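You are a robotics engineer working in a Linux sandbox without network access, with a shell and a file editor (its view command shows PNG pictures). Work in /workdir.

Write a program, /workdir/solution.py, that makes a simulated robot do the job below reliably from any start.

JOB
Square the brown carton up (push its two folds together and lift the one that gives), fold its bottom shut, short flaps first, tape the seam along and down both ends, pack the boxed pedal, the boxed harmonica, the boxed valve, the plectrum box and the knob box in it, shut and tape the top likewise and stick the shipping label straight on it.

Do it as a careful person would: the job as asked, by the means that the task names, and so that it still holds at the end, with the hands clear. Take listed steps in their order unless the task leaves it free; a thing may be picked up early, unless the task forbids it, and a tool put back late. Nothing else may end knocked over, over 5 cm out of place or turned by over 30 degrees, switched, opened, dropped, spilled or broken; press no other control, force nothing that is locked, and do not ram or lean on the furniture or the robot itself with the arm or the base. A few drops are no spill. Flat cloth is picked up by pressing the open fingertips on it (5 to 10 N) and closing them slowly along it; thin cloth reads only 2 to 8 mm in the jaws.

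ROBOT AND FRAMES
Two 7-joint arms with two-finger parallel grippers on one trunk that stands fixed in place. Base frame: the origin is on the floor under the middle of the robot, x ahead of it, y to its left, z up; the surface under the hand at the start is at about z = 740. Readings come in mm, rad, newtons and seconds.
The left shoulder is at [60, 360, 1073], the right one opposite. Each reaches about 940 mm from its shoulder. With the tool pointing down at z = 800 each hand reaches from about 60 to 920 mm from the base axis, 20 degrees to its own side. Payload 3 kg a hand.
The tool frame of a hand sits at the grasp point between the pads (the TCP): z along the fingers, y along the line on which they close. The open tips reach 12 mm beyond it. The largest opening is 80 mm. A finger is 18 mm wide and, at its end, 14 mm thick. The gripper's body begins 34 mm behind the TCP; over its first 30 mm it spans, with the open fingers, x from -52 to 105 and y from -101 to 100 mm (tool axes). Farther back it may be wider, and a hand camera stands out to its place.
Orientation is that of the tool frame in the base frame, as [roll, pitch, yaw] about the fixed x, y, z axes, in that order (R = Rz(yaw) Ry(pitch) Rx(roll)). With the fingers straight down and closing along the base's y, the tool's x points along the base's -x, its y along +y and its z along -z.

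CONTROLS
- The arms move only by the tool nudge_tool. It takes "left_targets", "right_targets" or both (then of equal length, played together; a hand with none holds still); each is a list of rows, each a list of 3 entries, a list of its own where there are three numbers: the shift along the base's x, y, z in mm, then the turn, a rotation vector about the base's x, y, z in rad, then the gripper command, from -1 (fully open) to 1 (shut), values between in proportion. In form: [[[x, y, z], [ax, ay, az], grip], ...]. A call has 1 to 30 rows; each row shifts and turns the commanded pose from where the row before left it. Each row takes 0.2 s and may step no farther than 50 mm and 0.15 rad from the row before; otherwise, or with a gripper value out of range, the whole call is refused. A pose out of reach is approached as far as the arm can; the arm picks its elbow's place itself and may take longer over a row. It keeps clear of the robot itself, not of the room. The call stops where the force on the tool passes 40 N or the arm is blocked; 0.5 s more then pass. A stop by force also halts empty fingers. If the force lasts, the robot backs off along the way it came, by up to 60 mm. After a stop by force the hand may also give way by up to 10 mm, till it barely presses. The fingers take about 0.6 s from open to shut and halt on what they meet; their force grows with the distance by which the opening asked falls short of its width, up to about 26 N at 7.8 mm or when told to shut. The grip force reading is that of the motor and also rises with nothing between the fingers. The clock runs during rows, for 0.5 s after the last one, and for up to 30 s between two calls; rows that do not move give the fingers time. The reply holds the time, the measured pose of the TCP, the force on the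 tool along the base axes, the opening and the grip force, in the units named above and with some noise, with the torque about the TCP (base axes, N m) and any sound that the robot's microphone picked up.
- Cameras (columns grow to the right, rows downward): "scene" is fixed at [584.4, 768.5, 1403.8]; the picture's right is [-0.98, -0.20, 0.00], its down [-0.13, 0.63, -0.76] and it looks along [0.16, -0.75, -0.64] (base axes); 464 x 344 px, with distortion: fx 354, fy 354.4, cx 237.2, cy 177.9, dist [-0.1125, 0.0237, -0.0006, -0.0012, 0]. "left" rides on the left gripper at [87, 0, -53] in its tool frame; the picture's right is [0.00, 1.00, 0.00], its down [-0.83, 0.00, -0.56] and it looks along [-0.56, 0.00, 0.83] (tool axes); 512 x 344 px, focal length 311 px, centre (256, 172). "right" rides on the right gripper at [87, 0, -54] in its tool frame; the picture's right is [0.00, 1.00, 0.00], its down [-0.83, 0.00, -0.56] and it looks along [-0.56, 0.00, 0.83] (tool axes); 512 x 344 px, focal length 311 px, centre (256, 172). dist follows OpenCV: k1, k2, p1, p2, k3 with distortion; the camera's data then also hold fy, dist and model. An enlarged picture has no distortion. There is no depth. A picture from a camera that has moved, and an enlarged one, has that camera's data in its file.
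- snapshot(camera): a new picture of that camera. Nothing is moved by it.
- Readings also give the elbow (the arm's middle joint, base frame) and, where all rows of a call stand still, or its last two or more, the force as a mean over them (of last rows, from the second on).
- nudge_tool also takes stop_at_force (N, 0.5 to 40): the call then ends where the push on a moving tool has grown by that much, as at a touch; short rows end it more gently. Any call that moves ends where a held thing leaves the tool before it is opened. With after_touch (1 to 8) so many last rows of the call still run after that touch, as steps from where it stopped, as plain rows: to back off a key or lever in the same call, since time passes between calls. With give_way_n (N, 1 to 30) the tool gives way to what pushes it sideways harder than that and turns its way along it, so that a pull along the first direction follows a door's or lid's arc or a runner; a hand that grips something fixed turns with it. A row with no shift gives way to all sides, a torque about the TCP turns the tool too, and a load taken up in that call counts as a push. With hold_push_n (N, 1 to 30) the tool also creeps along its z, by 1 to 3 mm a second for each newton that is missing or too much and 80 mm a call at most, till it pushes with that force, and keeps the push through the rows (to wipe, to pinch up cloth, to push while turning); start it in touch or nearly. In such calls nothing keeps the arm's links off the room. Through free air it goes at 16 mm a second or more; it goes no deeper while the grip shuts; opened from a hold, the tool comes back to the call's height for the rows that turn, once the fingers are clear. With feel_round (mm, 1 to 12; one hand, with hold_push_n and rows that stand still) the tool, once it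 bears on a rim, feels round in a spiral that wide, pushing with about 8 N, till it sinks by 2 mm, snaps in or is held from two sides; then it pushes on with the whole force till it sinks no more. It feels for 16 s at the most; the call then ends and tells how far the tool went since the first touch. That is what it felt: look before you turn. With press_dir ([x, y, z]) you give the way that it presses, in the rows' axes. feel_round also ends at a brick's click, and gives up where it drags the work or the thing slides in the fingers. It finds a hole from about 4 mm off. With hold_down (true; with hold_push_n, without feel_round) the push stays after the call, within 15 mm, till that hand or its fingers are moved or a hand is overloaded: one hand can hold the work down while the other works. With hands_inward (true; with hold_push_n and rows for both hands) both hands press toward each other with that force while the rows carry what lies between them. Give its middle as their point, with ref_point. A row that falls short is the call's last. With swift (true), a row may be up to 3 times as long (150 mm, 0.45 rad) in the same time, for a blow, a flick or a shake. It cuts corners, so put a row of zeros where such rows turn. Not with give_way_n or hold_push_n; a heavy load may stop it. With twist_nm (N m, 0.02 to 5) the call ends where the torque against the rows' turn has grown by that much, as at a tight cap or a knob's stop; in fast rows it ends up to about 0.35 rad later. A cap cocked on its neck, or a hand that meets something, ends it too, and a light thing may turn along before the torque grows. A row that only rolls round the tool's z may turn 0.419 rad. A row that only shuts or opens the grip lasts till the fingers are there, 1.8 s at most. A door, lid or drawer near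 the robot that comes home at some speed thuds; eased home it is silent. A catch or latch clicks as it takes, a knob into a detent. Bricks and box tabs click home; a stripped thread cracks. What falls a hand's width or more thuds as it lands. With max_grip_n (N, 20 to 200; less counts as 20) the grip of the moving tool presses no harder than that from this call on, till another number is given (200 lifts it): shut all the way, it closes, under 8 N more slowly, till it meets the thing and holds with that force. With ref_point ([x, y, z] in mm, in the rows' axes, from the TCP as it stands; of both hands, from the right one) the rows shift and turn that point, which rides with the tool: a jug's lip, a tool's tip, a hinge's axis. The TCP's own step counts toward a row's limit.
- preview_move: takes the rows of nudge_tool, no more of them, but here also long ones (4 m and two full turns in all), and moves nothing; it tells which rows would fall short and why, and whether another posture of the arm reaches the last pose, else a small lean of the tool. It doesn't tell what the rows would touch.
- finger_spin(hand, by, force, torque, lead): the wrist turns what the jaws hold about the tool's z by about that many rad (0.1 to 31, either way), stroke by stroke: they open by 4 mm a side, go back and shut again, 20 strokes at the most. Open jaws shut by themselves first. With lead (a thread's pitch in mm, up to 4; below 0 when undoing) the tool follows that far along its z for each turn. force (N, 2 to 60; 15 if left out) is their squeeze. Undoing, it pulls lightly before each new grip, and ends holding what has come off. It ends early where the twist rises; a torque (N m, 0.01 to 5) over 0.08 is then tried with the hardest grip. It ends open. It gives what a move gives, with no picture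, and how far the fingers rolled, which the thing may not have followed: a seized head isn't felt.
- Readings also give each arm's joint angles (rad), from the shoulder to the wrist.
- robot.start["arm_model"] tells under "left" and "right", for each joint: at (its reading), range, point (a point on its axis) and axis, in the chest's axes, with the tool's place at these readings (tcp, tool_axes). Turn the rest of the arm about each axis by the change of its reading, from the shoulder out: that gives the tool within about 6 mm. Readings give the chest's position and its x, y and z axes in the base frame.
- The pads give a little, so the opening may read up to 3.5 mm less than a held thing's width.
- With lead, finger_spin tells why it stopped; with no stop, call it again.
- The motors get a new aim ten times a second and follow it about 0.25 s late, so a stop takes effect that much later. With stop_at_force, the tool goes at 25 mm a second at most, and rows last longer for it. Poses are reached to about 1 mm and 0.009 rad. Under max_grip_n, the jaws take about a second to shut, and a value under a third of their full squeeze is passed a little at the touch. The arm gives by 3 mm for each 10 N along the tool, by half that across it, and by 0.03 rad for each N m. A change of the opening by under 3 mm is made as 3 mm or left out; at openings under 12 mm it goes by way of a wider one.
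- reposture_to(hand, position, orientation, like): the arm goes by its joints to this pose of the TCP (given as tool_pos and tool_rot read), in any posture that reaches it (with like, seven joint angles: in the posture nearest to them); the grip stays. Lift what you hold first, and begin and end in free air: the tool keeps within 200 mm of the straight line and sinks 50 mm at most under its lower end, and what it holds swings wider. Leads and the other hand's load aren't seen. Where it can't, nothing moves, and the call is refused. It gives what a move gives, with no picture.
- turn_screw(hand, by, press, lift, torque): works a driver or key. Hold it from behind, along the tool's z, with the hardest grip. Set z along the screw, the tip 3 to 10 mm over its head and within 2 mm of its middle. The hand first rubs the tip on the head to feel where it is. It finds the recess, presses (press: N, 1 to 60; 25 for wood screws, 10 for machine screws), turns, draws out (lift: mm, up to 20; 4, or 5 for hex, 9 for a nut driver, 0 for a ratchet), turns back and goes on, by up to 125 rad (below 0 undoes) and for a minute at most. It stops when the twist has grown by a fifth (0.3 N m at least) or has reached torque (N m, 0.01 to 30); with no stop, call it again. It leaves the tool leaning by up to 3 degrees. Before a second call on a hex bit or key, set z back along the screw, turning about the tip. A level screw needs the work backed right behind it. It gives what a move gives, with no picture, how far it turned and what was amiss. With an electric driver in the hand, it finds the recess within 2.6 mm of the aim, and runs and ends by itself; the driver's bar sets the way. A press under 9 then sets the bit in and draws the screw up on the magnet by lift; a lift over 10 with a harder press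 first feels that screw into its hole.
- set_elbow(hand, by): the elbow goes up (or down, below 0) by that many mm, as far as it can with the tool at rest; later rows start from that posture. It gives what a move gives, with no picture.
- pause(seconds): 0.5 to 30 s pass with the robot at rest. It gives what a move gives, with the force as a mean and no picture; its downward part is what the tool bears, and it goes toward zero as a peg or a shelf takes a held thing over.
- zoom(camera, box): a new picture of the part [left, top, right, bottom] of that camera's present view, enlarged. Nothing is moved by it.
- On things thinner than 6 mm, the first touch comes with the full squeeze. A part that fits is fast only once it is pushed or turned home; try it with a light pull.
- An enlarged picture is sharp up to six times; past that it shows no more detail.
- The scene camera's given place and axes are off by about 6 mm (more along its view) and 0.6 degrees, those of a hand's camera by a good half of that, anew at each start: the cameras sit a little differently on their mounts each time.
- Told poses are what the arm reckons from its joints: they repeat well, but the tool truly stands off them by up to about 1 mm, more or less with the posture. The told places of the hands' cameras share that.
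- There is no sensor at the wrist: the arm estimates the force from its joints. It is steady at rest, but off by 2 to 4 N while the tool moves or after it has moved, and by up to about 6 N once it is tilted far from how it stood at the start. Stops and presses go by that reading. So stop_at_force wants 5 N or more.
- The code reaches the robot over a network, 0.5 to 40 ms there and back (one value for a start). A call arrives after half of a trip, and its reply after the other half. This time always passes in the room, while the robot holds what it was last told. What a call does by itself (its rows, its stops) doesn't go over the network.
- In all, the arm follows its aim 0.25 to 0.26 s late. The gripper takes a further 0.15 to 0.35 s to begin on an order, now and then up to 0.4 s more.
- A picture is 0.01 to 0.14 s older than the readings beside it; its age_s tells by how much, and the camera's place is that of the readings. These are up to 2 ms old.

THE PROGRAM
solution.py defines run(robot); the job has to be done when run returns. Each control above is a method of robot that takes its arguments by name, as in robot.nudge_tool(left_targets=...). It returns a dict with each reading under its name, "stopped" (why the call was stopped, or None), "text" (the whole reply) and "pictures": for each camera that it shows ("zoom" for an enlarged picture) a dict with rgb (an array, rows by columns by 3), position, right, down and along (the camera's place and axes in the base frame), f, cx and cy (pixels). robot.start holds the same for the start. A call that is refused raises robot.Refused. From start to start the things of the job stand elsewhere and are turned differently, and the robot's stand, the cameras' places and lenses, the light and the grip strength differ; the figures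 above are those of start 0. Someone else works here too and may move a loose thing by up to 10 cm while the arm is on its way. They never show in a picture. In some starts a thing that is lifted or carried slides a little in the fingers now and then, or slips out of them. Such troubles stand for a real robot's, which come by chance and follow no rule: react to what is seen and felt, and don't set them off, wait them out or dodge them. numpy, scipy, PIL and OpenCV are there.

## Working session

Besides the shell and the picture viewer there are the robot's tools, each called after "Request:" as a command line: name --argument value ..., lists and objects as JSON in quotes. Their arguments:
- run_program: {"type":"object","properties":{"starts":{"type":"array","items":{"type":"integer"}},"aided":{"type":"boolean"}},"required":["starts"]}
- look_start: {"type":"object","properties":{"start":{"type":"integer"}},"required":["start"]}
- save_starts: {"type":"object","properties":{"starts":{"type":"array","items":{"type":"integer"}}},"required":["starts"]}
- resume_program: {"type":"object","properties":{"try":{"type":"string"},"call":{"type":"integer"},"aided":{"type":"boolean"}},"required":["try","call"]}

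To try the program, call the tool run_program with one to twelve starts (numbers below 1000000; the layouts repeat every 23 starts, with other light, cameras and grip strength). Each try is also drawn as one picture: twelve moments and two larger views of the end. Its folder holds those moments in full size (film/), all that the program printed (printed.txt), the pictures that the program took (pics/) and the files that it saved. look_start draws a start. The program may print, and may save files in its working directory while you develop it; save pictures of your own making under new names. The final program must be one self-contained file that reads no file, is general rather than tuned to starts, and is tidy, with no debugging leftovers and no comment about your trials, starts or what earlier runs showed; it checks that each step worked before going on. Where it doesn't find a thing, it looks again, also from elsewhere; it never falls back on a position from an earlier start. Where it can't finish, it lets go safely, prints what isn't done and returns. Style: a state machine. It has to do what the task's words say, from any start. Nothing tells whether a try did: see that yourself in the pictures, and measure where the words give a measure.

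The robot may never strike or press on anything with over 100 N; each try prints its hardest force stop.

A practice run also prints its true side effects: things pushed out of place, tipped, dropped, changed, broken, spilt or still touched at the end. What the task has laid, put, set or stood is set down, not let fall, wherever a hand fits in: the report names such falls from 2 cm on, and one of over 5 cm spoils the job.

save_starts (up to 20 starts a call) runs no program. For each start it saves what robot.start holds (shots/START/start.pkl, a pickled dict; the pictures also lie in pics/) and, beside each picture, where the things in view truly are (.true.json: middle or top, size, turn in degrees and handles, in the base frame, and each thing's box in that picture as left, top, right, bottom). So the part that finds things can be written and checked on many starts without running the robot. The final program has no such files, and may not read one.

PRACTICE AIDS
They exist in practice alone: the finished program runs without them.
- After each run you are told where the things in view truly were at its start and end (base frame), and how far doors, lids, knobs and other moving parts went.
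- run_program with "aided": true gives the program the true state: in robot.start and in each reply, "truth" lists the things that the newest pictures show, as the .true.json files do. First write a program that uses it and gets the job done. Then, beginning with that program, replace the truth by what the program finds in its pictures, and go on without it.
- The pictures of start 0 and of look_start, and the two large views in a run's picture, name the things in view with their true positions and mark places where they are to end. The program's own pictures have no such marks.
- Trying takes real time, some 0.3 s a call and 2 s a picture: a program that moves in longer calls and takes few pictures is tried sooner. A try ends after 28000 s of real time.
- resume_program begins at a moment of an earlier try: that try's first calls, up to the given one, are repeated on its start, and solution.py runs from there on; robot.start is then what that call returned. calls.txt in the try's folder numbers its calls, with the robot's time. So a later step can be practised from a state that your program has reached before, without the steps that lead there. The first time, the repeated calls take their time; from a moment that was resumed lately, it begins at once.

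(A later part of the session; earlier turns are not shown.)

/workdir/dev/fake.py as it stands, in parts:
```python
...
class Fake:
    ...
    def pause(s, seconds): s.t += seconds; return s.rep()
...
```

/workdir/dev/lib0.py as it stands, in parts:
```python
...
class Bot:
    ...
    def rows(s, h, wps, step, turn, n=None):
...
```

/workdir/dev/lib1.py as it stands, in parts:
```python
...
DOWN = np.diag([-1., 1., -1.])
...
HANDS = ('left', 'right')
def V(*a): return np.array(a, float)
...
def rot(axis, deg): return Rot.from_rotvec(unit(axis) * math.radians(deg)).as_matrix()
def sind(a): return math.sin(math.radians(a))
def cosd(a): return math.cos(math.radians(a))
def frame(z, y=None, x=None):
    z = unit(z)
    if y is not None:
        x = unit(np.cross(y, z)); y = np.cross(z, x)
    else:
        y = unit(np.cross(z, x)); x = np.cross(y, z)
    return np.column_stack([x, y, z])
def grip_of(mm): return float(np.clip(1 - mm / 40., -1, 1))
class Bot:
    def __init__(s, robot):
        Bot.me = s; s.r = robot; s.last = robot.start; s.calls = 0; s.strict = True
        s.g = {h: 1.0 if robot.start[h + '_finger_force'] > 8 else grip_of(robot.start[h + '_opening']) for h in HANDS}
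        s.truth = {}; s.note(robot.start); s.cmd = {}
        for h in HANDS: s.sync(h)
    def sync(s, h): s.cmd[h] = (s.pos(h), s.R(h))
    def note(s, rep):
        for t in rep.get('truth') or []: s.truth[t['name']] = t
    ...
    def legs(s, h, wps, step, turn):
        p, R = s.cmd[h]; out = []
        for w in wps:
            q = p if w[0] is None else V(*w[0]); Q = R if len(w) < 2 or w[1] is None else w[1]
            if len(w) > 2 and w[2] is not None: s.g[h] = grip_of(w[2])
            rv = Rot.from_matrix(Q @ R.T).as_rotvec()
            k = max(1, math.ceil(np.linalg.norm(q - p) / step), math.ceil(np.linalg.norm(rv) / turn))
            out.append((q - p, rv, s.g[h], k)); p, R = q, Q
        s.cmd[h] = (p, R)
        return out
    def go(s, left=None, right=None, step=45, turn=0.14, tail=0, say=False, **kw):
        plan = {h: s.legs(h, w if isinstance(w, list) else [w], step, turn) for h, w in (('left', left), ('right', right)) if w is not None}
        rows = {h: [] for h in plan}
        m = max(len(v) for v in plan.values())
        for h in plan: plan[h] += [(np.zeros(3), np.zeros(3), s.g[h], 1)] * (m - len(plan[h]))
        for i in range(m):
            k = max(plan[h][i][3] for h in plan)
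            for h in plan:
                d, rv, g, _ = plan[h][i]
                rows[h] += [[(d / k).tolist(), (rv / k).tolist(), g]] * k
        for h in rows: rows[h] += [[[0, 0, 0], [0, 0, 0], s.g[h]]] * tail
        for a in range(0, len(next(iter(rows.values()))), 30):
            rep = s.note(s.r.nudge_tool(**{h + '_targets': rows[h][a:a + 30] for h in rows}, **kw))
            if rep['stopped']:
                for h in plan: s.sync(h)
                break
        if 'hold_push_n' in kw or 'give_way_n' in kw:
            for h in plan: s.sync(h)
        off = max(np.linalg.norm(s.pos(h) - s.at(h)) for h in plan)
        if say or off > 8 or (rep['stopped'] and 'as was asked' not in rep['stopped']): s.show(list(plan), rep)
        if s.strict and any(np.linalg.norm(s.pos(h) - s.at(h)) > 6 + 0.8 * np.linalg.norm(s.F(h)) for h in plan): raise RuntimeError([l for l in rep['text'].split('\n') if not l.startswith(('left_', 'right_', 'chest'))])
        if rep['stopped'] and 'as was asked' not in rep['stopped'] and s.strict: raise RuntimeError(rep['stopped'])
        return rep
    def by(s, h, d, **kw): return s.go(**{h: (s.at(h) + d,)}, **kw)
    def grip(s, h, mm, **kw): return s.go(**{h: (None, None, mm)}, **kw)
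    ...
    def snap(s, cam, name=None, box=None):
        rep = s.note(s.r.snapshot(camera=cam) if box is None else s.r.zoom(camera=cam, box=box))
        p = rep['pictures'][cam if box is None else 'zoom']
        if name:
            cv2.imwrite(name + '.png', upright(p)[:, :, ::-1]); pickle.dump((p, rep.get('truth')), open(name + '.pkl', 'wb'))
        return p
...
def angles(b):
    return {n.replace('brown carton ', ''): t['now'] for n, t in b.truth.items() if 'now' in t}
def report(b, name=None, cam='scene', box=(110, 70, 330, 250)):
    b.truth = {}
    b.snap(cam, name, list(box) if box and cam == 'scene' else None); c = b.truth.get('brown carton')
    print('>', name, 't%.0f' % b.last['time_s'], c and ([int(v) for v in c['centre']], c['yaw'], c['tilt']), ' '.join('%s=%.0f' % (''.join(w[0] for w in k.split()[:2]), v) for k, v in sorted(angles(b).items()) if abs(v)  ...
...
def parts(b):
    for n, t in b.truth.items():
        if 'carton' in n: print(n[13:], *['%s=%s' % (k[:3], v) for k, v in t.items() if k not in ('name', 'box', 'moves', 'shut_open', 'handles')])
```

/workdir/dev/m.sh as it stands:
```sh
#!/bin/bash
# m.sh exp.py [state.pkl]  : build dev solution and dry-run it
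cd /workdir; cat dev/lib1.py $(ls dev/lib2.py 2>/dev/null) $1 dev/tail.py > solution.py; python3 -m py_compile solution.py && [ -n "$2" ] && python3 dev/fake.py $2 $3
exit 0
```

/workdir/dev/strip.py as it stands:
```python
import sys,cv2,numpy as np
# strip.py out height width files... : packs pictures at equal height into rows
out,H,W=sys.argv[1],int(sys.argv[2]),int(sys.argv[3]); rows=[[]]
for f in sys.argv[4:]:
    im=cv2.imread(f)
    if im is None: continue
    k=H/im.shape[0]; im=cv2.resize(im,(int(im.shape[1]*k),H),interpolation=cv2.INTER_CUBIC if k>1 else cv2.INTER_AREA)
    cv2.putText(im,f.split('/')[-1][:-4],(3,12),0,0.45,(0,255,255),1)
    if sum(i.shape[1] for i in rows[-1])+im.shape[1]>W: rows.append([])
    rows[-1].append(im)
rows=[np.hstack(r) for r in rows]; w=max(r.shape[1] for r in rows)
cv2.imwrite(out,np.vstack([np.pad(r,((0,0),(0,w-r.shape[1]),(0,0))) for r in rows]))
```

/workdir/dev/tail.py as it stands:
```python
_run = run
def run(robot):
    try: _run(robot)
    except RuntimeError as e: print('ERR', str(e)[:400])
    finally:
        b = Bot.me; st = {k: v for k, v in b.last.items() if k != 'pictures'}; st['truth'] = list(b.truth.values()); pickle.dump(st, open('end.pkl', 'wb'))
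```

Request:
resume_program --try "runs/024_start0" --call 47 --aided true

```text
start 0: the program ran to its end; ended at 149 s after 24 calls; force stops 0; side effects: none; picture: runs/031_start0/film.png
truly, at the start (base frame, mm): brown carton middle [740.0, 44.0, 742.0], turned -88.0 degrees; boxed pedal middle [875.0, 295.0, 764.0], turned -90.0 degrees; brown carton inside top [695.0, 42.0, 818.0], turned -88.0 degrees; boxed harmonica middle [795.0, 295.0, 757.0], turned -90.0 degrees; boxed valve middle [725.0, 295.0, 759.0], turned -90.0 degrees; plectrum box middle [655.0, 337.0, 756.0], turned -90.0 degrees; knob box middle [655.0, 253.0, 758.0], turned -90.0 degrees; shipping label middle [774.0, -450.0, 815.0], turned -90.0 degrees; brown carton back bottom flap middle [657.0, -109.0, 751.0], turned to 0.0 degrees (shut 90.0, open 0.0); red tape gun middle [770.0, -290.0, 769.0], turned 0.0 degrees; brown carton back wall middle [745.0, -106.0, 751.0], turned to 178.0 degrees (shut 90.0, open 0.0); brown carton back top flap middle [834.0, -103.0, 751.0], turned to 0.0 degrees (shut 90.0, open 0.0); brown carton left bottom flap middle [654.0, 76.0, 748.0], turned to 0.0 degrees (shut 90.0, open 0.0); goods board middle [765.0, 295.0, 744.0], turned -90.0 degrees; brown carton front bottom flap middle [651.0, 40.0, 742.0], turned to 0.0 degrees (shut 90.0, open 0.0); label feeder middle [800.0, -450.0, 777.0], turned -90.0 degrees
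truly, at the end (base frame, mm): brown carton middle [623.0, -14.0, 866.0], turned -91.0 degrees; boxed pedal middle [875.0, 295.0, 764.0], turned -90.0 degrees; boxed harmonica middle [795.0, 295.0, 757.0], turned -90.0 degrees; boxed valve middle [725.0, 295.0, 759.0], turned -90.0 degrees; plectrum box middle [655.0, 337.0, 756.0], turned -90.0 degrees; knob box middle [655.0, 253.0, 758.0], turned -90.0 degrees; shipping label middle [774.0, -450.0, 815.0], turned -90.0 degrees; brown carton right bottom flap middle [698.0, -126.0, 951.0], turned to -0.0 degrees (shut 90.0, open 0.0); brown carton left bottom flap middle [701.0, 97.0, 951.0], turned to -0.0 degrees (shut 90.0, open 0.0); brown carton right wall middle [698.0, -126.0, 866.0], turned to 90.4 degrees (shut 90.0, open 0.0); brown carton front bottom flap middle [623.0, -14.0, 955.0], turned to 0.0 degrees (shut 90.0, open 0.0); brown carton left wall middle [701.0, 97.0, 866.0], turned to 90.4 degrees (shut 90.0, open 0.0); cress seedling middle [550.0, -670.0, 913.0], turned 80.0 degrees; brown carton right top flap middle [698.0, -126.0, 782.0], turned to -0.0 degrees (shut 90.0, open 0.0); goods board middle [765.0, 295.0, 744.0], turned -90.0 degrees; red tape gun middle [769.0, -290.0, 769.0], turned 0.0 degrees
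truly, parts that move: brown carton back bottom flap turns from 90 (shut) to 0 (open) degrees: 0 at the start, 0 to 0 on the way, 0 at the end; brown carton back wall turns from 90 (shut) to 0 (open) degrees: 178 at the start, 89.6 to 178 on the way, 89.6 at the end; brown carton back top flap turns from 90 (shut) to 0 (open) degrees: 0 at the start, 0 to 0.3 on the way, 0.3 at the end; brown carton left bottom flap turns from 90 (shut) to 0 (open) degrees: 0 at the start, 0 to 0 on the way, -0 at the end; brown carton front bottom flap turns from 90 (shut) to 0 (open) degrees: 0 at the start, 0 to 0 on the way, 0 at the end; brown carton right bottom flap turns from 90 (shut) to 0 (open) degrees: -0 at the start, -0 to -0 on the way, -0 at the end; brown carton right wall turns from 90 (shut) to 0 (open) degrees: 88 at the start, 87.6 to 90.4 on the way, 90.4 at the end; brown carton right top flap turns from 90 (shut) to 0 (open) degrees: -0 at the start, -0 to -0 on the way, -0 at the end
> moved t128 ([715, -12, 742], -90.0, 0) bw=92 lw=88 rw=88
t129 l p[716. 123. 844.] e2 F[2. 0. 0.] o59.6 r p[ 714. -154.  845.] e1 F[-2. -1. -3.] o59.6 
t131 l p[716. 112. 844.] e5 F[ 1. 10.  2.] o59.6 r p[ 715. -143.  845.] e5 F[-3. -9. -3.] o59.6 
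t133 l p[726. 113. 919.] e5 F[ 1. 10. -1.] o59.6 r p[ 724. -143.  920.] e5 F[-3. -8. -3.] o59.6 
> mid t133 None bw=90 lw=90 rw=90
t135 l p[726. 113. 919.] e5 F[-1. 10. -0.] o59.6 r p[ 725. -143.  920.] e5 F[-4. -9. -2.] o59.6 
> t1 t135 ([674, -14, 830], -90.0, 30) bw=90 lw=90 rw=90
t138 l p[726. 112. 919.] e5 F[ 0. 12.  2.] o59.6 r p[ 725. -143.  920.] e6 F[-3. -8. -2.] o59.6 
> t2 t138 ([637, -14, 867], -90.0, 60) bw=90 lw=90 rw=90
t140 l p[725. 112. 919.] e5 F[ 1. 10.  1.] o59.6 r p[ 725. -143.  919.] e5 F[-4. -7. -2.] o59.6 
> t3 t140 ([623, -14, 918], -91.0, 90) bw=90 lw=90 rw=90
t142 l p[727. 113. 866.] e5 F[ 1. 10.  8.] o59.6 r p[ 726. -142.  868.] e6 F[-4. -9.  5.] o59.6 
t143 l p[724. 137. 865.] e1 F[ 2. -0.  1.] o59.6 r p[ 724. -167.  866.] e1 F[-2.  1. -2.] o59.6 
> down t143 ([623, -14, 866], -91.0, 90) bw=90 lw=90 rw=90
> free t149 ([623, -14, 866], -91.0, 90) lw=90 rw=90
 cen=[623.0, -14.0, 866.0] siz=[220.0, 101.0, 4.0] yaw=-91.0 til=90 foo=[816.0, 917.0]
inside top=[699.0, -15.0, 911.0] siz=[208.0, 138.0] yaw=-91.0
right bottom flap cen=[698.0, -126.0, 951.0] axi=[-1.0, 0.01, 0.0] piv=[698.0, -126.0, 913.0] now=-0.0
left bottom flap cen=[701.0, 97.0, 951.0] axi=[1.0, -0.01, 0.0] piv=[701.0, 97.0, 913.0] now=-0.0
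right wall cen=[698.0, -126.0, 866.0] axi=[0.0, 0.0, 1.0] piv=[623.0, -124.0, 866.0] now=90.4
front bottom flap cen=[623.0, -14.0, 955.0] axi=[0.01, 1.0, 0.0] piv=[623.0, -14.0, 917.0] now=0.0
left wall cen=[701.0, 97.0, 866.0] axi=[0.0, 0.0, 1.0] piv=[776.0, 95.0, 866.0] now=90.4
right top flap cen=[698.0, -126.0, 782.0] axi=[1.0, -0.01, 0.0] piv=[698.0, -126.0, 820.0] now=-0.0
```

```bash
cd /workdir
cat > dev/e13.py <<'EOF'
def ang(b, name):
    b.truth = {}
    for c in ('left', 'right'): b.snap(c)
    t = dict(b.truth); report(b, name); b.truth.update(t)
    print('  ', ' '.join('%s=%.0f' % (''.join(w[0] for w in k.split()[:2]), v) for k, v in sorted(angles(b).items())))
def run(robot):
    b = Bot(robot)
    c0 = V(699.5, -14.5, 0); c1 = V(690, -15, 0)
    def pinch(k, dz=0): return c0 + (c1 - c0) * k + rot(Z, -90 * k) @ V(-76.7, 0, 972 + dz), rot(Z, -90 - 90 * k) @ DOWN
    b.go(left=[pinch(0, 70) + (40,), pinch(0)], step=30); b.grip('left', 0, tail=3)
    b.go(left=[pinch(k, 1) for k in np.linspace(0, 1, 13)], step=10, say=True)
    b.grip('left', 30, tail=3); b.by('left', 70 * Z); ang(b, 'yawed'); parts(b)
    def side(s, t, r, d, half, z):
        """point at radius r on a flap bent inward by t, d outside of it"""
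        return c1 + s * (half - r * sind(t) + d * cosd(t)) + (z + r * cosd(t) + d * sind(t)) * Z
    RS = {h: frame(-Z - s * Y * .2, x=s * Y) for h, s in (('left', 1), ('right', -1))}
    def splay(t, up=0): return {h: (side(s * Y, t, 52, -13, 76.7, 917) + up * Z, RS[h], 0) for h, s in (('left', 1), ('right', -1))}
    b.go(left=(V(690, 150, 1060), RS['left'], 0), right=(V(690, -180, 1060), RS['right'], 0))
    b.go(**splay(5, 70)); b.go(**splay(5))
    seq = [splay(t) for t in range(0, -91, -10)]
    b.go(**{h: [w[h] for w in seq] for h in HANDS}, step=8, say=True); ang(b, 'splay')
    b.go(**splay(-90, 110), step=20); ang(b, 'released')
    RF = {'left': DOWN, 'right': rot(Y, -12) @ rot(Z, 180) @ DOWN}
    def short(t, r=50, up=0): return {h: (side(s * X, t, r, 13, 111.75, 913) + up * Z, RF[h] if t < 60 or h == 'left' else rot(Z, 180) @ DOWN, 0) for h, s in (('left', -1), ('right', 1))}
    b.go(left=(V(560, 200, 1060), DOWN), right=(V(790, -200, 1060), rot(Y, -12) @ rot(Z, 178) @ DOWN))
    b.go(**short(-10, up=90)); b.go(**short(-10))
    seq = [short(t, 50 - max(0, t - 60) * .3) for t in range(0, 131, 10)]
    b.go(**{h: [w[h] for w in seq] for h in HANDS}, step=6, say=True); ang(b, 'short')
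    b.go(**short(130, 29, 100), step=15); ang(b, 'released')
EOF
dev/m.sh dev/e13.py runs/031_start0/end.pkl; tail -1 runs/031_start0/calls.txt
```

```text
!! call 21 right at [ 824.  -15. 1050.]: err 11 mm 0 deg SW 719 q [ 0.4  1.1 -0.   0.4 -0.1  1.4 -2.7]
!! call 21 hands gap -14 at [ 557.  -16. 1050.] [ 824.  -15. 1050.]
!! call 22 right at [ 824.  -15. 1005.]: err 2 mm 0 deg SW 719 q [ 0.5  1.2 -0.1  0.4 -0.   1.4 -2.7]
!! call 22 hands gap -7 at [ 557.  -16. 1005.] [ 824.  -15. 1005.]
!! call 23 right at [772. -15. 955.]: err 26 mm 3 deg SW 708 q [ 0.4  1.4  1.3  0.1 -1.4  1.5 -2.6]
!! call 23 hands gap -53 at [609. -16. 955.] [772. -15. 955.]
!! call 27 right at [ 772.  -15. 1005.]: err 0 mm 0 deg SW 717 q [ 0.3  1.4  1.6  0.3 -1.5  1.8 -2.6]
!! call 27 hands gap -45 at [609. -16. 919.] [772. -15. 919.]
dry run ok 30 calls 34 s
71 149.0 s zoom
```

```bash
cd /workdir && cat > dev/lib2.py <<'EOF'
def ang(b, name):
    b.truth = {}
    for c in ('left', 'right'): b.snap(c)
    t = dict(b.truth); b.snap('scene', name, [110, 70, 330, 250]); c = b.truth.get('brown carton')
    print('>', name, 't%.0f' % b.last['time_s'], c and ([int(v) for v in c['centre']], c['yaw'], c['tilt']), ' '.join('%s=%.0f' % (''.join(w[0] for w in k.split()[:2]), v) for k, v in sorted(angles(b).items()) if abs(v) > .5))
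def both(seq): return {h: [w[h] for w in seq] for h in HANDS}
SG = (('left', 1), ('right', -1))
EOF
cat > dev/e13.py <<'EOF'
import os
def run(robot):
    b = Bot(robot); psi = float(os.environ.get('PSI', 35))
    c0 = V(699.5, -14.5, 0); c1 = V(697, -15, 0)
    T = V(-cosd(psi), sind(psi), 0); M = V(sind(psi), cosd(psi), 0)
    def pinch(k, dz=0): return c0 + (c1 - c0) * k + rot(Z, (90 - psi) * k) @ V(0, 111.75, 968 + dz), rot(Z, (90 - psi) * k) @ DOWN
    b.go(left=[pinch(0, 70) + (40,), pinch(0)], step=30); b.grip('left', 0, tail=3)
    b.go(left=[pinch(k, 1) for k in np.linspace(0, 1, 10)], step=10, say=True)
    b.grip('left', 30, tail=3); b.by('left', 70 * Z); ang(b, 'yawed'); parts(b)
    def side(s, t, r, d, half, z):
        """point at radius r on a flap bent inward by t, d outside of it"""
        return c1 + s * (half - r * sind(t) + d * cosd(t)) + (z + r * cosd(t) + d * sind(t)) * Z
    RS = {h: frame(-Z - s * M * .15, x=s * M) for h, s in SG}
    def splay(t, up=0): return {h: (side(s * M, t, 56, -13, 76.7, 917) + up * Z, RS[h], 0) for h, s in SG}
    b.go(left=(V(700, 150, 1060), RS['left'], 0), right=(V(620, -180, 1060), RS['right'], 0))
    b.go(**splay(-2, 60)); b.go(**splay(-2))
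    b.go(**both([splay(t) for t in range(-10, -91, -10)]), step=8, say=True); ang(b, 'splay')
    b.go(**splay(-90, 100), step=20); ang(b, 'released')
    def short(t, r=50, up=0): return {h: (side(s * T, t, r, 13, 111.75, 913) + up * Z, frame(-Z - s * T * .1, x=s * T), 0) for h, s in SG}
    b.go(**short(-10, up=70)); b.go(**short(-10))
    b.go(**both([short(t, 50 - max(0, t - 60) * .3) for t in range(0, 131, 10)]), step=6, say=True); ang(b, 'short')
    b.go(**short(130, 29, 100), step=15); ang(b, 'released')
EOF
for p in 25 35 45; do echo psi $p; PSI=$p dev/m.sh dev/e13.py runs/031_start0/end.pkl; done
```

```text
psi 25
!! call 9 left at [ 700.  149. 1060.]: err 292 mm 35 deg SW 674 q [ 0.5  1.7 -2.9  1.2  0.7  3.1  2.1]
!! call 10 left at [ 725.   44. 1034.]: err 350 mm 41 deg SW 685 q [ 0.6  1.7 -2.9  1.1  0.6  3.1  2.1]
!! call 11 left at [725.  44. 974.]: err 374 mm 45 deg SW 690 q [ 0.6  1.7 -2.9  1.   0.6  3.1  2.1]
!! call 12 left at [753. 105. 930.]: err 388 mm 47 deg SW 694 q [ 0.5  1.7 -2.9  1.   0.8  3.1  2.1]
!! call 16 left at [753. 105. 950.]: err 379 mm 46 deg SW 692 q [ 0.5  1.7 -2.9  1.   0.7  3.1  2.1]
!! call 20 left at [ 709.   89. 1030.]: err 351 mm 40 deg SW 682 q [ 0.5  1.7 -2.9  1.1  0.1  3.1  2.1]
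!! call 20 right at [ 818.  -72. 1030.]: err 34 mm 1 deg SW 719 q [ 0.3  1.1  0.1  0.5 -0.   1.6 -2.3]
!! call 20 hands gap -23 at [ 577.   41. 1030.] [ 818.  -72. 1030.]
dry run ok 29 calls 35 s
psi 35
!! call 20 right at [ 807.  -92. 1030.]: err 16 mm 1 deg SW 719 q [ 0.3  1.1  0.1  0.5 -0.   1.6 -2.2]
!! call 21 right at [807. -92. 995.]: err 11 mm 0 deg SW 719 q [ 0.3  1.1  0.1  0.6 -0.   1.6 -2.2]
!! call 22 right at [800. -87. 963.]: err 0 mm 0 deg SW 719 q [ 0.3  1.2  0.1  0.5 -0.   1.6 -2.2]
!! call 22 hands gap 4 at [639.  25. 934.] [755. -56. 934.]
dry run ok 29 calls 35 s
psi 45
!! call 9 left at [ 700.  149. 1060.]: err 263 mm 34 deg SW 671 q [ 0.6  1.7 -2.8  1.2  1.   3.1  2.1]
!! call 10 left at [ 744.   31. 1034.]: err 337 mm 41 deg SW 683 q [ 0.7  1.7 -2.8  1.1  0.9  3.1  2.1]
!! call 11 left at [744.  31. 974.]: err 356 mm 44 deg SW 685 q [ 0.7  1.7 -2.7  1.1  0.9  3.1  2.1]
!! call 12 left at [791.  78. 930.]: err 382 mm 48 deg SW 688 q [ 0.6  1.7 -2.6  1.1  1.   3.1  2.1]
!! call 16 left at [791.  78. 950.]: err 375 mm 46 deg SW 688 q [ 0.6  1.7 -2.7  1.1  1.   3.1  2.1]
!! call 20 left at [ 713.   78. 1030.]: err 351 mm 41 deg SW 683 q [ 0.5  1.7 -2.9  1.1  0.2  3.1  2.1]
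!! call 20 right at [ 792. -110. 1030.]: err 0 mm 0 deg SW 715 q [ 0.1  1.   0.5  0.7 -0.3  1.6 -1.9]
!! call 21 left at [603.  79. 960.]: err 131 mm 33 deg SW 715 q [ 0.4  1.7 -2.9  0.7 -2.9  2.4 -0.2]
dry run ok 29 calls 35 s/workdir/dev/kin.py:27: RuntimeWarning: divide by zero encountered in scalar divide
  q = np.clip(q + dq * min(1, .3 / np.abs(dq).max()), lo, hi)
```

```bash
cd /workdir && python3 - <<'EOF'
s=open('dev/lib1.py').read()
s=s.replace('''            rv = Rot.from_matrix(Q @ R.T).as_rotvec()
            k = max(1, math.ceil(np.linalg.norm(q - p) / step), math.ceil(np.linalg.norm(rv) / turn))
            out.append((q - p, rv, s.g[h], k)); p, R = q, Q
''','''            k = max(1, math.ceil(np.linalg.norm(q - p) / step), math.ceil(1.02 * swing_len(h, R, Q) / turn))
            out.append((p, R, q, Q, s.g[h], k)); p, R = q, Q
''')
s=s.replace('''plan[h] += [(np.zeros(3), np.zeros(3), s.g[h], 1)] * (m - len(plan[h]))''','''plan[h] += [(*s.cmd[h], *s.cmd[h], s.g[h], 1)] * (m - len(plan[h]))''')
s=s.replace('''            k = max(plan[h][i][3] for h in plan)
            for h in plan:
                d, rv, g, _ = plan[h][i]
                rows[h] += [[(d / k).tolist(), (rv / k).tolist(), g]] * k
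''','''            k = max(plan[h][i][5] for h in plan)
            for h in plan:
                p, R, q, Q, g, _ = plan[h][i]; Rs = turn_path(h, R, Q, k)
                rows[h] += [[((q - p) / k).tolist(), Rot.from_matrix(Rs[j + 1] @ Rs[j].T).as_rotvec().tolist(), g] for j in range(k)]
''')
s=s.replace('''class Bot:''','''def split(h, R):
    z = R[:, 2]; ax = np.cross(-Z, z); n = np.linalg.norm(ax)
    sw = ax / n * math.atan2(n, -z[2]) if n > 1e-9 else np.zeros(3)
    T = Rot.from_rotvec(-sw).as_matrix() @ R @ DOWN; mid = -1.45 if h == 'left' else 1.45
    return np.r_[sw, (math.atan2(T[1, 0], T[0, 0]) - mid + math.pi) % (2 * math.pi) - math.pi + mid]
def turn_path(h, R, Q, k):
    if np.linalg.norm(Rot.from_matrix(Q @ R.T).as_rotvec()) < .5:
        rv = Rot.from_matrix(Q @ R.T).as_rotvec(); return [Rot.from_rotvec(rv * j / k).as_matrix() @ R for j in range(k + 1)]
    return [Rot.from_rotvec(v[:3]).as_matrix() @ Rot.from_rotvec(v[3] * Z).as_matrix() @ DOWN for v in np.linspace(split(h, R), split(h, Q), k + 1)]
def swing_len(h, R, Q):
    Rs = turn_path(h, R, Q, 8); return 8 * max(np.linalg.norm(Rot.from_matrix(b @ a.T).as_rotvec()) for a, b in zip(Rs, Rs[1:]))
class Bot:''')
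open('dev/lib1.py','w').write(s)
s=open('dev/kin.py').read()
s=s.replace("q = np.clip(q + dq * min(1, .3 / np.abs(dq).max()), lo, hi)","q = np.clip(q + dq * min(1, .3 / (np.abs(dq).max() + 1e-9)), lo, hi); q[3] = max(q[3], .5)")
open('dev/kin.py','w').write(s)
EOF
cat > dev/e13.py <<'EOF'
def run(robot):
    b = Bot(robot)
    c1 = V(699.5, -14.5, 0)
    def side(s, t, r, d, half, z):
        return c1 + s * (half - r * sind(t) + d * cosd(t)) + (z + r * cosd(t) + d * sind(t)) * Z
    RL = frame(-Z, x=Y)
    def P(t): return V(0, 111.75 - 72 * sind(t) + 9, 913 + 72 * cosd(t) + 12 - 8 + 4 * cosd(t)) + c1 - 10 * Z * cosd(t)
    b.go(left=[(P(-10) + 60 * Z, RL, 0), (P(-10),)])
    for ts in ((0, 10, 20), (30, 40), (50, 60)):
        b.go(left=[(P(t),) for t in ts], step=5, tail=2, say=True); ang(b, 's%d' % ts[-1])
    b.go(left=[(P(t),) for t in (40, 20, 0, -10)], step=15); b.by('left', 80 * Z); ang(b, 'rel')
    RF = DOWN
    def Q(t, up=0): return side(-X, t, 56, -13, 76.7, 917) + up * Z
    b.go(left=[(Q(3, 80), DOWN), (Q(3),)])
    for ts in ((0, -10, -20), (-30, -40), (-50, -60), (-70, -80, -90)):
        b.go(left=[(Q(t),) for t in ts], step=5, tail=2, say=True); ang(b, 'l%d' % ts[-1])
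    b.by('left', 100 * Z, step=15); ang(b, 'rel2')
EOF
dev/m.sh dev/e13.py runs/031_start0/end.pkl
```

```text
dry run ok 39 calls 27 s
```

Request:
resume_program --try "runs/031_start0" --call 71 --aided true

```text
start 0: the program ran to its end; ended at 175 s after 32 calls; force stops 1, the hardest at 40 N; side effects: order carton left bottom is still touched; order carton front bottom is still touched; picture: runs/032_start0/film.png
truly, at the start (base frame, mm): brown carton middle [740.0, 44.0, 742.0], turned -88.0 degrees; boxed pedal middle [875.0, 295.0, 764.0], turned -90.0 degrees; brown carton inside top [695.0, 42.0, 818.0], turned -88.0 degrees; boxed harmonica middle [795.0, 295.0, 757.0], turned -90.0 degrees; boxed valve middle [725.0, 295.0, 759.0], turned -90.0 degrees; plectrum box middle [655.0, 337.0, 756.0], turned -90.0 degrees; knob box middle [655.0, 253.0, 758.0], turned -90.0 degrees; shipping label middle [774.0, -450.0, 815.0], turned -90.0 degrees; brown carton back bottom flap middle [657.0, -109.0, 751.0], turned to 0.0 degrees (shut 90.0, open 0.0); red tape gun middle [770.0, -290.0, 769.0], turned 0.0 degrees; brown carton back wall middle [745.0, -106.0, 751.0], turned to 178.0 degrees (shut 90.0, open 0.0); brown carton back top flap middle [834.0, -103.0, 751.0], turned to 0.0 degrees (shut 90.0, open 0.0); brown carton left bottom flap middle [654.0, 76.0, 748.0], turned to 0.0 degrees (shut 90.0, open 0.0); goods board middle [765.0, 295.0, 744.0], turned -90.0 degrees; brown carton front bottom flap middle [651.0, 40.0, 742.0], turned to 0.0 degrees (shut 90.0, open 0.0); label feeder middle [800.0, -450.0, 777.0], turned -90.0 degrees
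truly, at the end (base frame, mm): brown carton middle [573.0, -84.0, 865.0], turned -67.0 degrees; boxed pedal middle [875.0, 295.0, 764.0], turned -90.0 degrees; boxed harmonica middle [795.0, 295.0, 757.0], turned -90.0 degrees; boxed valve middle [725.0, 295.0, 759.0], turned -90.0 degrees; plectrum box middle [655.0, 337.0, 756.0], turned -90.0 degrees; knob box middle [655.0, 253.0, 758.0], turned -90.0 degrees; shipping label middle [774.0, -450.0, 815.0], turned -90.0 degrees; brown carton front bottom flap middle [570.0, -85.0, 954.0], turned to -0.3 degrees (shut 90.0, open 0.0); brown carton left bottom flap middle [600.0, 38.0, 953.0], turned to 1.3 degrees (shut 90.0, open 0.0); brown carton left wall middle [602.0, 40.0, 868.0], turned to 82.2 degrees (shut 90.0, open 0.0); brown carton back bottom flap middle [717.0, -44.0, 959.0], turned to 0.6 degrees (shut 90.0, open 0.0); brown carton back wall middle [720.0, -42.0, 871.0], turned to 97.8 degrees (shut 90.0, open 0.0); brown carton left top flap middle [605.0, 41.0, 783.0], turned to -0.0 degrees (shut 90.0, open 0.0); brown carton right bottom flap middle [688.0, -167.0, 953.0], turned to -0.0 degrees (shut 90.0, open 0.0); brown carton front top flap middle [581.0, -81.0, 777.0], turned to 8.9 degrees (shut 90.0, open 0.0); brown carton right wall middle [691.0, -166.0, 868.0], turned to 82.2 degrees (shut 90.0, open 0.0)
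truly, parts that move: brown carton back bottom flap turns from 90 (shut) to 0 (open) degrees: 0 at the start, -0.3 to 0.6 on the way, 0.6 at the end; brown carton back wall turns from 90 (shut) to 0 (open) degrees: 178 at the start, 89.6 to 178 on the way, 97.8 at the end; brown carton back top flap turns from 90 (shut) to 0 (open) degrees: 0 at the start, -0.2 to 0.3 on the way, 0.1 at the end; brown carton left bottom flap turns from 90 (shut) to 0 (open) degrees: 0 at the start, 0 to 2.4 on the way, 1.3 at the end; brown carton front bottom flap turns from 90 (shut) to 0 (open) degrees: 0 at the start, -0.4 to 0.3 on the way, -0.3 at the end; brown carton right bottom flap turns from 90 (shut) to 0 (open) degrees: -0 at the start, -0 to -0 on the way, -0 at the end; brown carton right wall turns from 90 (shut) to 0 (open) degrees: 88 at the start, 82.2 to 90.4 on the way, 82.2 at the end; brown carton right top flap turns from 90 (shut) to 0 (open) degrees: -0 at the start, -0 to -0 on the way, -0 at the end
t155 l p[700.  82. 978.] e1 F[3. 1. 0.] o0.0 
> s20 t155 ([623, -36, 866], -90.0, 90) bw=92 lb=2 lw=88
t157 l p[700.  60. 967.] e1 F[1. 0. 1.] o0.0 
> s40 t157 ([624, -60, 866], -89.0, 90) bw=92 lb=2 lw=88
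t159 l p[702.  46. 958.] e9 F[-1.  8. 15.] o0.0 
> s60 t159 ([626, -75, 866], -88.0, 90) bw=92 lb=2 lw=88
> rel t162 ([625, -74, 866], -88.0, 90) bb=1 bw=92 lb=1 lw=88 rw=88
t168 l p[616. -15. 974.] e0 F[ 3. -1. -1.] o0.0 
> l-20 t168 ([610, -75, 866], -81.0, 90) bb=1 bw=93 ft=1 lb=1 lw=87
t170 l p[597. -15. 968.] e1 F[ 4.  1. -0.] o0.0 
> l-40 t170 ([594, -77, 866], -75.0, 90) bb=1 bw=94 ft=1 lb=1 lw=86
t172 l p[581. -15. 959.] e3 F[ 3. -1.  3.] o0.0 
> l-60 t172 ([585, -79, 867], -72.0, 89) bb=1 bw=94 ft=1 lb=1 lw=86
t175 l p[570. -20. 957.] e0 F[2. 1. 7.] o10.0 stopped in row 10 (left hand): the force on the tool passed its limit at 40 N (the reading
ERR stopped in row 10 (left hand): the force on the tool passed its limit at 40 N (the readings are from after the stop); the commanded pose is now the measured one
```

```bash
cd /workdir && cat > dev/e13.py <<'EOF'
def run(robot):
    b = Bot(robot)
    c1 = V(699.5, -14.5, 0)
    def P(t, up=0): return {h: (c1 + V(0, s * (113.5 - 62 * sind(t) + 10), 913 + 12 + 62 * cosd(t) + up), frame(-Z - s * Y * .15, x=s * Y), 0) for h, s in SG}
    b.go(**P(-10, 70)); b.go(**P(-10))
    for ts, back in (((0, 10), 0), ((20, 30), 1), ((10, 20, 30, 40, 50), 1)):
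        b.go(**both([P(t) for t in ts]), step=5, tail=3, say=True); ang(b, 's%d' % ts[-1])
        if back: b.go(**both([P(t, 0) for t in range(ts[-1] - 10, -11, -10)]), step=15, tail=3, say=True); ang(b, 'rel')
    b.go(**both([P(t) for t in (10, 20, 30, 40, 50)]), step=10); robot.pause(seconds=15); b.go(**P(50), tail=3, say=True)
    b.go(**both([P(t, 0) for t in range(40, -11, -10)]), step=15); ang(b, 'dwelt'); robot.pause(seconds=15); ang(b, 'later')
EOF
dev/m.sh dev/e13.py runs/031_start0/end.pkl
```

```text
dry run ok 33 calls 53 s
```

Request:
resume_program --try "runs/031_start0" --call 71 --aided true

```text
start 0: the program ran to its end; ended at 204 s after 33 calls; force stops 0; side effects: none; picture: runs/033_start0/film.png
truly, at the start (base frame, mm): brown carton middle [740.0, 44.0, 742.0], turned -88.0 degrees; boxed pedal middle [875.0, 295.0, 764.0], turned -90.0 degrees; brown carton inside top [695.0, 42.0, 818.0], turned -88.0 degrees; boxed harmonica middle [795.0, 295.0, 757.0], turned -90.0 degrees; boxed valve middle [725.0, 295.0, 759.0], turned -90.0 degrees; plectrum box middle [655.0, 337.0, 756.0], turned -90.0 degrees; knob box middle [655.0, 253.0, 758.0], turned -90.0 degrees; shipping label middle [774.0, -450.0, 815.0], turned -90.0 degrees; brown carton back bottom flap middle [657.0, -109.0, 751.0], turned to 0.0 degrees (shut 90.0, open 0.0); red tape gun middle [770.0, -290.0, 769.0], turned 0.0 degrees; brown carton back wall middle [745.0, -106.0, 751.0], turned to 178.0 degrees (shut 90.0, open 0.0); brown carton back top flap middle [834.0, -103.0, 751.0], turned to 0.0 degrees (shut 90.0, open 0.0); brown carton left bottom flap middle [654.0, 76.0, 748.0], turned to 0.0 degrees (shut 90.0, open 0.0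); goods board middle [765.0, 295.0, 744.0], turned -90.0 degrees; brown carton front bottom flap middle [651.0, 40.0, 742.0], turned to 0.0 degrees (shut 90.0, open 0.0); label feeder middle [800.0, -450.0, 777.0], turned -90.0 degrees
truly, at the end (base frame, mm): brown carton middle [621.0, -14.0, 866.0], turned -91.0 degrees; boxed pedal middle [875.0, 295.0, 764.0], turned -90.0 degrees; boxed harmonica middle [795.0, 295.0, 757.0], turned -90.0 degrees; boxed valve middle [725.0, 295.0, 759.0], turned -90.0 degrees; plectrum box middle [655.0, 337.0, 756.0], turned -90.0 degrees; knob box middle [655.0, 253.0, 758.0], turned -90.0 degrees; brown carton left bottom flap middle [699.0, 80.0, 947.0], turned to 27.8 degrees (shut 90.0, open 0.0); brown carton right bottom flap middle [697.0, -108.0, 947.0], turned to 27.6 degrees (shut 90.0, open 0.0); brown carton left wall middle [700.0, 98.0, 866.0], turned to 90.3 degrees (shut 90.0, open 0.0); brown carton right wall middle [697.0, -126.0, 866.0], turned to 90.3 degrees (shut 90.0, open 0.0); brown carton back bottom flap middle [775.0, -15.0, 955.0], turned to 0.0 degrees (shut 90.0, open 0.0); brown carton front bottom flap middle [621.0, -14.0, 955.0], turned to 0.0 degrees (shut 90.0, open 0.0); brown carton back wall middle [775.0, -15.0, 866.0], turned to 89.7 degrees (shut 90.0, open 0.0); brown carton left top flap middle [700.0, 98.0, 782.0], turned to -0.0 degrees (shut 90.0, open 0.0); brown carton right top flap middle [697.0, -126.0, 782.0], turned to -0.0 degrees (shut 90.0, open 0.0); brown carton back top flap middle [775.0, -15.0, 778.0], turned to -0.2 degrees (shut 90.0, open 0.0)
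truly, parts that move: brown carton back bottom flap turns from 90 (shut) to 0 (open) degrees: 0 at the start, 0 to 0 on the way, 0 at the end; brown carton back wall turns from 90 (shut) to 0 (open) degrees: 178 at the start, 89.5 to 178 on the way, 89.7 at the end; brown carton back top flap turns from 90 (shut) to 0 (open) degrees: 0 at the start, -0.3 to 0 on the way, -0.2 at the end; brown carton left bottom flap turns from 90 (shut) to 0 (open) degrees: 0 at the start, 0 to 50.3 on the way, 27.8 at the end; brown carton front bottom flap turns from 90 (shut) to 0 (open) degrees: 0 at the start, 0 to 0 on the way, 0 at the end; brown carton right bottom flap turns from 90 (shut) to 0 (open) degrees: -0 at the start, -0 to 49.9 on the way, 27.6 at the end; brown carton right wall turns from 90 (shut) to 0 (open) degrees: 90.4 at the start, 90.3 to 90.5 on the way, 90.3 at the end; brown carton left wall turns from 90 (shut) to 0 (open) degrees: 90.4 at the start, 90.3 to 90.5 on the way, 90.3 at the end
t155 l p[700.  99. 986.] e1 F[2. 4. 1.] o0.0 r p[ 700. -128.  987.] e1 F[-1. -6. -1.] o0.0 
> s10 t155 ([623, -14, 866], -91.0, 90) bw=90 lb=10 lw=90 rb=10 rw=90
t158 l p[700.  79. 979.] e1 F[2. 6. 2.] o0.0 r p[ 700. -108.  980.] e2 F[-1. -5.  1.] o0.0 
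> s30 t158 ([623, -14, 866], -91.0, 90) bw=90 lb=29 lw=90 rb=30 rw=90
t160 l p[700. 120. 986.] e1 F[ 0.  0. -1.] o0.0 r p[ 700. -148.  987.] e1 F[-2.  0. -1.] o0.0 
> rel t160 ([623, -14, 866], -91.0, 90) bw=90 lb=12 lw=90 rb=12 rw=90
t164 l p[700.  62. 966.] e1 F[3. 4. 5.] o0.0 r p[700. -90. 967.] e2 F[-2. -2.  3.] o0.0 
> s50 t164 ([622, -14, 866], -91.0, 90) bw=90 lb=50 lw=90 rb=50 rw=90
t167 l p[700. 120. 986.] e0 F[ 1. -0. -1.] o0.0 r p[ 700. -148.  987.] e1 F[-1.  0. -1.] o0.0 
> rel t167 ([622, -14, 866], -91.0, 90) bw=90 ft=1 lb=23 lw=90 rb=23 rw=90
t186 l p[700.  62. 965.] e1 F[2. 3. 3.] o0.0 r p[700. -91. 966.] e1 F[-2. -5.  1.] o0.0 
> dwelt t188 ([621, -14, 866], -91.0, 90) bw=90 lb=28 lw=90 rb=28 rw=90
> later t188 ([621, -14, 866], -91.0, 90) bw=90 lb=28 lw=90 rb=28 rw=90
```

```bash
cd /workdir
cat >> dev/lib2.py <<'EOF'
def reach(h, p, R):
    d = V(60, 360 if h == 'left' else -360, 1073) - (p - 207 * R[:, 2]); a = d @ R[:, 2]
    return math.hypot(a, math.sqrt(d @ d - a * a) - 88)
def lean(h, p, R, *rest):
    ax = np.cross(V(*p) - V(60, 360 if h == 'left' else -360, 0), Z)
    for t in range(0, 40):
        if reach(h, p, rot(ax, t) @ R) < 692: break
    return (p, rot(ax, t) @ R) + rest
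EOF
cat > dev/e13.py <<'EOF'
def run(robot):
    b = Bot(robot); psi = 35
    c0 = V(699.5, -14.5, 0); c1 = V(678, -15, 0)
    T = V(-cosd(psi), sind(psi), 0); M = V(sind(psi), cosd(psi), 0)
    def pinch(k, dz=0): return c0 + (c1 - c0) * k + rot(Z, (90 - psi) * k) @ V(0, 111.75, 968 + dz), rot(Z, (90 - psi) * k) @ DOWN
    b.go(left=[pinch(0, 70) + (40,), pinch(0)], step=30); b.grip('left', 0, tail=3)
    b.go(left=[pinch(0, 8)] + [pinch(k, 12) for k in np.linspace(0, 1, 10)] + [pinch(1, 0)], step=10, say=True)
    b.grip('left', 30, tail=3); b.by('left', 70 * Z); ang(b, 'yawed'); parts(b)
    def side(s, t, r, d, half, z):
        """point at radius r on a flap bent inward by t, d outside of it"""
        return c1 + s * (half - r * sind(t) + d * cosd(t)) + (z + r * cosd(t) + d * sind(t)) * Z
    def splay(t, up=0): return {h: lean(h, side(s * M, t, 62, -2, 76.7, 917) - 9 * s * M + (12 + up) * Z, frame(-Z - s * M * .12, x=s * M), 0) for h, s in SG}
    b.go(left=(V(700, 150, 1060), frame(-Z, x=M), 0), right=(V(620, -180, 1060), frame(-Z, x=-M), 0))
    b.go(**splay(4, 50)); b.go(**splay(4))
    b.go(**both([splay(t) for t in range(-10, -81, -10)]), step=8, say=True); ang(b, 'splay')
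    b.go(**splay(-60, 80), step=20); ang(b, 'released')
    def short(t, r=55, up=0): return {h: lean(h, side(s * T, t, r, 2, 111.75, 913) + (12 + up) * Z + s * T * (9 if t < 90 else -9 if t > 90 else 0), frame(-Z - s * T * .1, x=s * T), 0) for h, s in SG}
    b.go(**short(-10, up=50)); b.go(**short(-10))
    b.go(**both([short(t, 55 - max(0, t - 40) * .3) for t in range(0, 101, 10)]), step=6, say=True); ang(b, 'short100')
    for t in (115, 130):
        b.go(**short(t, 35), step=4, say=True); ang(b, 'short%d' % t)
    b.go(**short(130, 35, 110), step=15); ang(b, 'released')
EOF
dev/m.sh dev/e13.py runs/031_start0/end.pkl
```

```text
!! call 22 hands gap 12 at [624.  22. 921.] [732. -53. 921.]
!! call 26 hands gap 14 at [623.  23. 918.] [734. -54. 918.]
dry run ok 37 calls 37 s
```

```bash
cd /workdir && sed -i 's/55 - max(0, t - 40) \* .3/55 - max(0, t - 40) * .4/; s/short(t, 35)/short(t, 31)/; s/short(130, 35, 110)/short(130, 31, 110)/' dev/e13.py && dev/m.sh dev/e13.py runs/031_start0/end.pkl
```

```text
dry run ok 37 calls 37 s
```

Request:
resume_program --try "runs/031_start0" --call 71 --aided true

```text
start 0: the program ran to its end; ended at 188 s after 37 calls; force stops 0; side effects: none; picture: runs/034_start0/film.png
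truly, at the start (base frame, mm): brown carton middle [740.0, 44.0, 742.0], turned -88.0 degrees; boxed pedal middle [875.0, 295.0, 764.0], turned -90.0 degrees; brown carton inside top [695.0, 42.0, 818.0], turned -88.0 degrees; boxed harmonica middle [795.0, 295.0, 757.0], turned -90.0 degrees; boxed valve middle [725.0, 295.0, 759.0], turned -90.0 degrees; plectrum box middle [655.0, 337.0, 756.0], turned -90.0 degrees; knob box middle [655.0, 253.0, 758.0], turned -90.0 degrees; shipping label middle [774.0, -450.0, 815.0], turned -90.0 degrees; brown carton back bottom flap middle [657.0, -109.0, 751.0], turned to 0.0 degrees (shut 90.0, open 0.0); red tape gun middle [770.0, -290.0, 769.0], turned 0.0 degrees; brown carton back wall middle [745.0, -106.0, 751.0], turned to 178.0 degrees (shut 90.0, open 0.0); brown carton back top flap middle [834.0, -103.0, 751.0], turned to 0.0 degrees (shut 90.0, open 0.0); brown carton left bottom flap middle [654.0, 76.0, 748.0], turned to 0.0 degrees (shut 90.0, open 0.0); goods board middle [765.0, 295.0, 744.0], turned -90.0 degrees; brown carton front bottom flap middle [651.0, 40.0, 742.0], turned to 0.0 degrees (shut 90.0, open 0.0); label feeder middle [800.0, -450.0, 777.0], turned -90.0 degrees
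truly, at the end (base frame, mm): brown carton middle [633.0, -76.0, 866.0], turned -34.0 degrees; boxed pedal middle [875.0, 295.0, 764.0], turned -90.0 degrees; brown carton inside top [676.0, -12.0, 911.0], turned -34.0 degrees; boxed harmonica middle [795.0, 295.0, 757.0], turned -90.0 degrees; boxed valve middle [725.0, 295.0, 759.0], turned -90.0 degrees; plectrum box middle [655.0, 337.0, 756.0], turned -90.0 degrees; knob box middle [655.0, 253.0, 758.0], turned -90.0 degrees; shipping label middle [774.0, -450.0, 815.0], turned -90.0 degrees; brown carton left bottom flap middle [613.0, 30.0, 931.0], turned to 62.6 degrees (shut 90.0, open 0.0); brown carton right bottom flap middle [743.0, -56.0, 931.0], turned to 63.0 degrees (shut 90.0, open 0.0); brown carton front bottom flap middle [620.0, -95.0, 947.0], turned to -37.7 degrees (shut 90.0, open 0.0); brown carton back bottom flap middle [735.0, 69.0, 948.0], turned to -37.3 degrees (shut 90.0, open 0.0); brown carton right wall middle [771.0, -75.0, 866.0], turned to 88.3 degrees (shut 90.0, open 0.0); brown carton left wall middle [585.0, 49.0, 866.0], turned to 88.3 degrees (shut 90.0, open 0.0); brown carton back wall middle [722.0, 50.0, 866.0], turned to 91.7 degrees (shut 90.0, open 0.0); brown carton right top flap middle [771.0, -75.0, 782.0], turned to -0.0 degrees (shut 90.0, open 0.0)
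truly, parts that move: brown carton back bottom flap turns from 90 (shut) to 0 (open) degrees: 0 at the start, -77.5 to 0 on the way, -37.3 at the end; brown carton back wall turns from 90 (shut) to 0 (open) degrees: 178 at the start, 89.5 to 178 on the way, 91.7 at the end; brown carton back top flap turns from 90 (shut) to 0 (open) degrees: 0 at the start, -0.2 to 0.8 on the way, 0.8 at the end; brown carton left bottom flap turns from 90 (shut) to 0 (open) degrees: 0 at the start, -0.2 to 123.4 on the way, 62.6 at the end; brown carton front bottom flap turns from 90 (shut) to 0 (open) degrees: 0 at the start, -78.2 to 0 on the way, -37.7 at the end; brown carton right bottom flap turns from 90 (shut) to 0 (open) degrees: -0 at the start, -0 to 123.9 on the way, 63 at the end; brown carton right wall turns from 90 (shut) to 0 (open) degrees: 90.4 at the start, 88.3 to 90.4 on the way, 88.3 at the end; brown carton left wall turns from 90 (shut) to 0 (open) degrees: 90.4 at the start, 88.3 to 90.5 on the way, 88.3 at the end
t159 l p[587.  49. 968.] e1 F[ 2. -2.  3.] o3.2 
> yawed t161 ([636, -75, 866], -34.0, 90) bw=91 lw=89 rw=89
 cen=[636.0, -75.0, 866.0] siz=[220.0, 101.0, 4.0] yaw=-34.0 til=90 foo=[816.0, 917.0]
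inside top=[679.0, -11.0, 911.0] siz=[208.0, 138.0] yaw=-34.0
left bottom flap cen=[587.0, 50.0, 951.0] axi=[0.57, 0.82, 0.0] piv=[587.0, 50.0, 913.0] now=0.1
front bottom flap cen=[636.0, -75.0, 955.0] axi=[-0.83, 0.55, 0.0] piv=[636.0, -75.0, 917.0] now=0.0
back bottom flap cen=[724.0, 51.0, 955.0] axi=[0.83, -0.55, 0.0] piv=[724.0, 51.0, 917.0] now=0.0
left wall cen=[587.0, 50.0, 866.0] axi=[0.0, 0.0, 1.0] piv=[632.0, 111.0, 866.0] now=88.6
back wall cen=[724.0, 51.0, 866.0] axi=[0.0, 0.0, 1.0] piv=[815.0, -11.0, 866.0] now=91.4
right bottom flap cen=[773.0, -74.0, 951.0] axi=[-0.57, -0.82, 0.0] piv=[773.0, -74.0, 913.0] now=-0.0
left top flap cen=[587.0, 50.0, 782.0] axi=[-0.57, -0.82, 0.0] piv=[587.0, 50.0, 820.0] now=-0.0
right wall cen=[773.0, -73.0, 866.0] axi=[0.0, 0.0, 1.0] piv=[729.0, -134.0, 866.0] now=88.6
t173 l p[751.  90. 945.] e3 F[ 0. -2.  6.] o0.0 r p[ 604. -120.  945.] e4 F[-1.  3.  4.] o0.0 
> splay t173 ([635, -76, 866], -34.0, 90) bb=-78 bw=91 fb=-78 ft=1 lw=89 rw=89
> released t174 ([635, -77, 866], -34.0, 90) bb=-37 bt=1 bw=91 fb=-38 lw=89 rw=89
t184 l p[618.  27. 925.] e4 F[-1.  2.  7.] o0.0 r p[739. -58. 926.] e5 F[ 1. -3.  6.] o0.0 
> short100 t184 ([634, -76, 866], -34.0, 90) bb=-37 bw=92 fb=-38 ft=1 lb=96 lw=88 rb=95 rw=88
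t185 l p[617.  28. 918.] e4 F[ 1. -0.  7.] o0.0 r p[739. -58. 918.] e4 F[-1. -1.  7.] o0.0 
> short115 t185 ([634, -76, 866], -34.0, 90) bb=-37 bw=92 fb=-38 ft=1 lb=110 lw=88 rb=110 rw=88
t186 l p[615.  29. 911.] e4 F[ 6. -2.  5.] o0.0 r p[742. -60. 911.] e5 F[-3.  1.  6.] o0.0 
> short130 t186 ([634, -76, 866], -34.0, 90) bb=-37 bw=92 fb=-40 ft=1 lb=123 lw=88 rb=124 rw=88
> released t188 ([633, -76, 866], -34.0, 90) bb=-37 bw=92 fb=-38 lb=63 lw=88 rb=63 rw=88
```

```bash
cd /workdir && python3 dev/strip.py /tmp/a.png 400 1500 runs/034_start0/{yawed,short130,released}.png; tail -12 runs/034_start0/calls.txt
```

```text
97 184.8 s nudge_tool
98 184.8 s snapshot
99 184.8 s snapshot
100 184.8 s zoom
101 186.0 s nudge_tool
102 186.0 s snapshot
103 186.0 s snapshot
104 186.0 s zoom
105 188.3 s nudge_tool
106 188.3 s snapshot
107 188.3 s snapshot
108 188.3 s zoom
```

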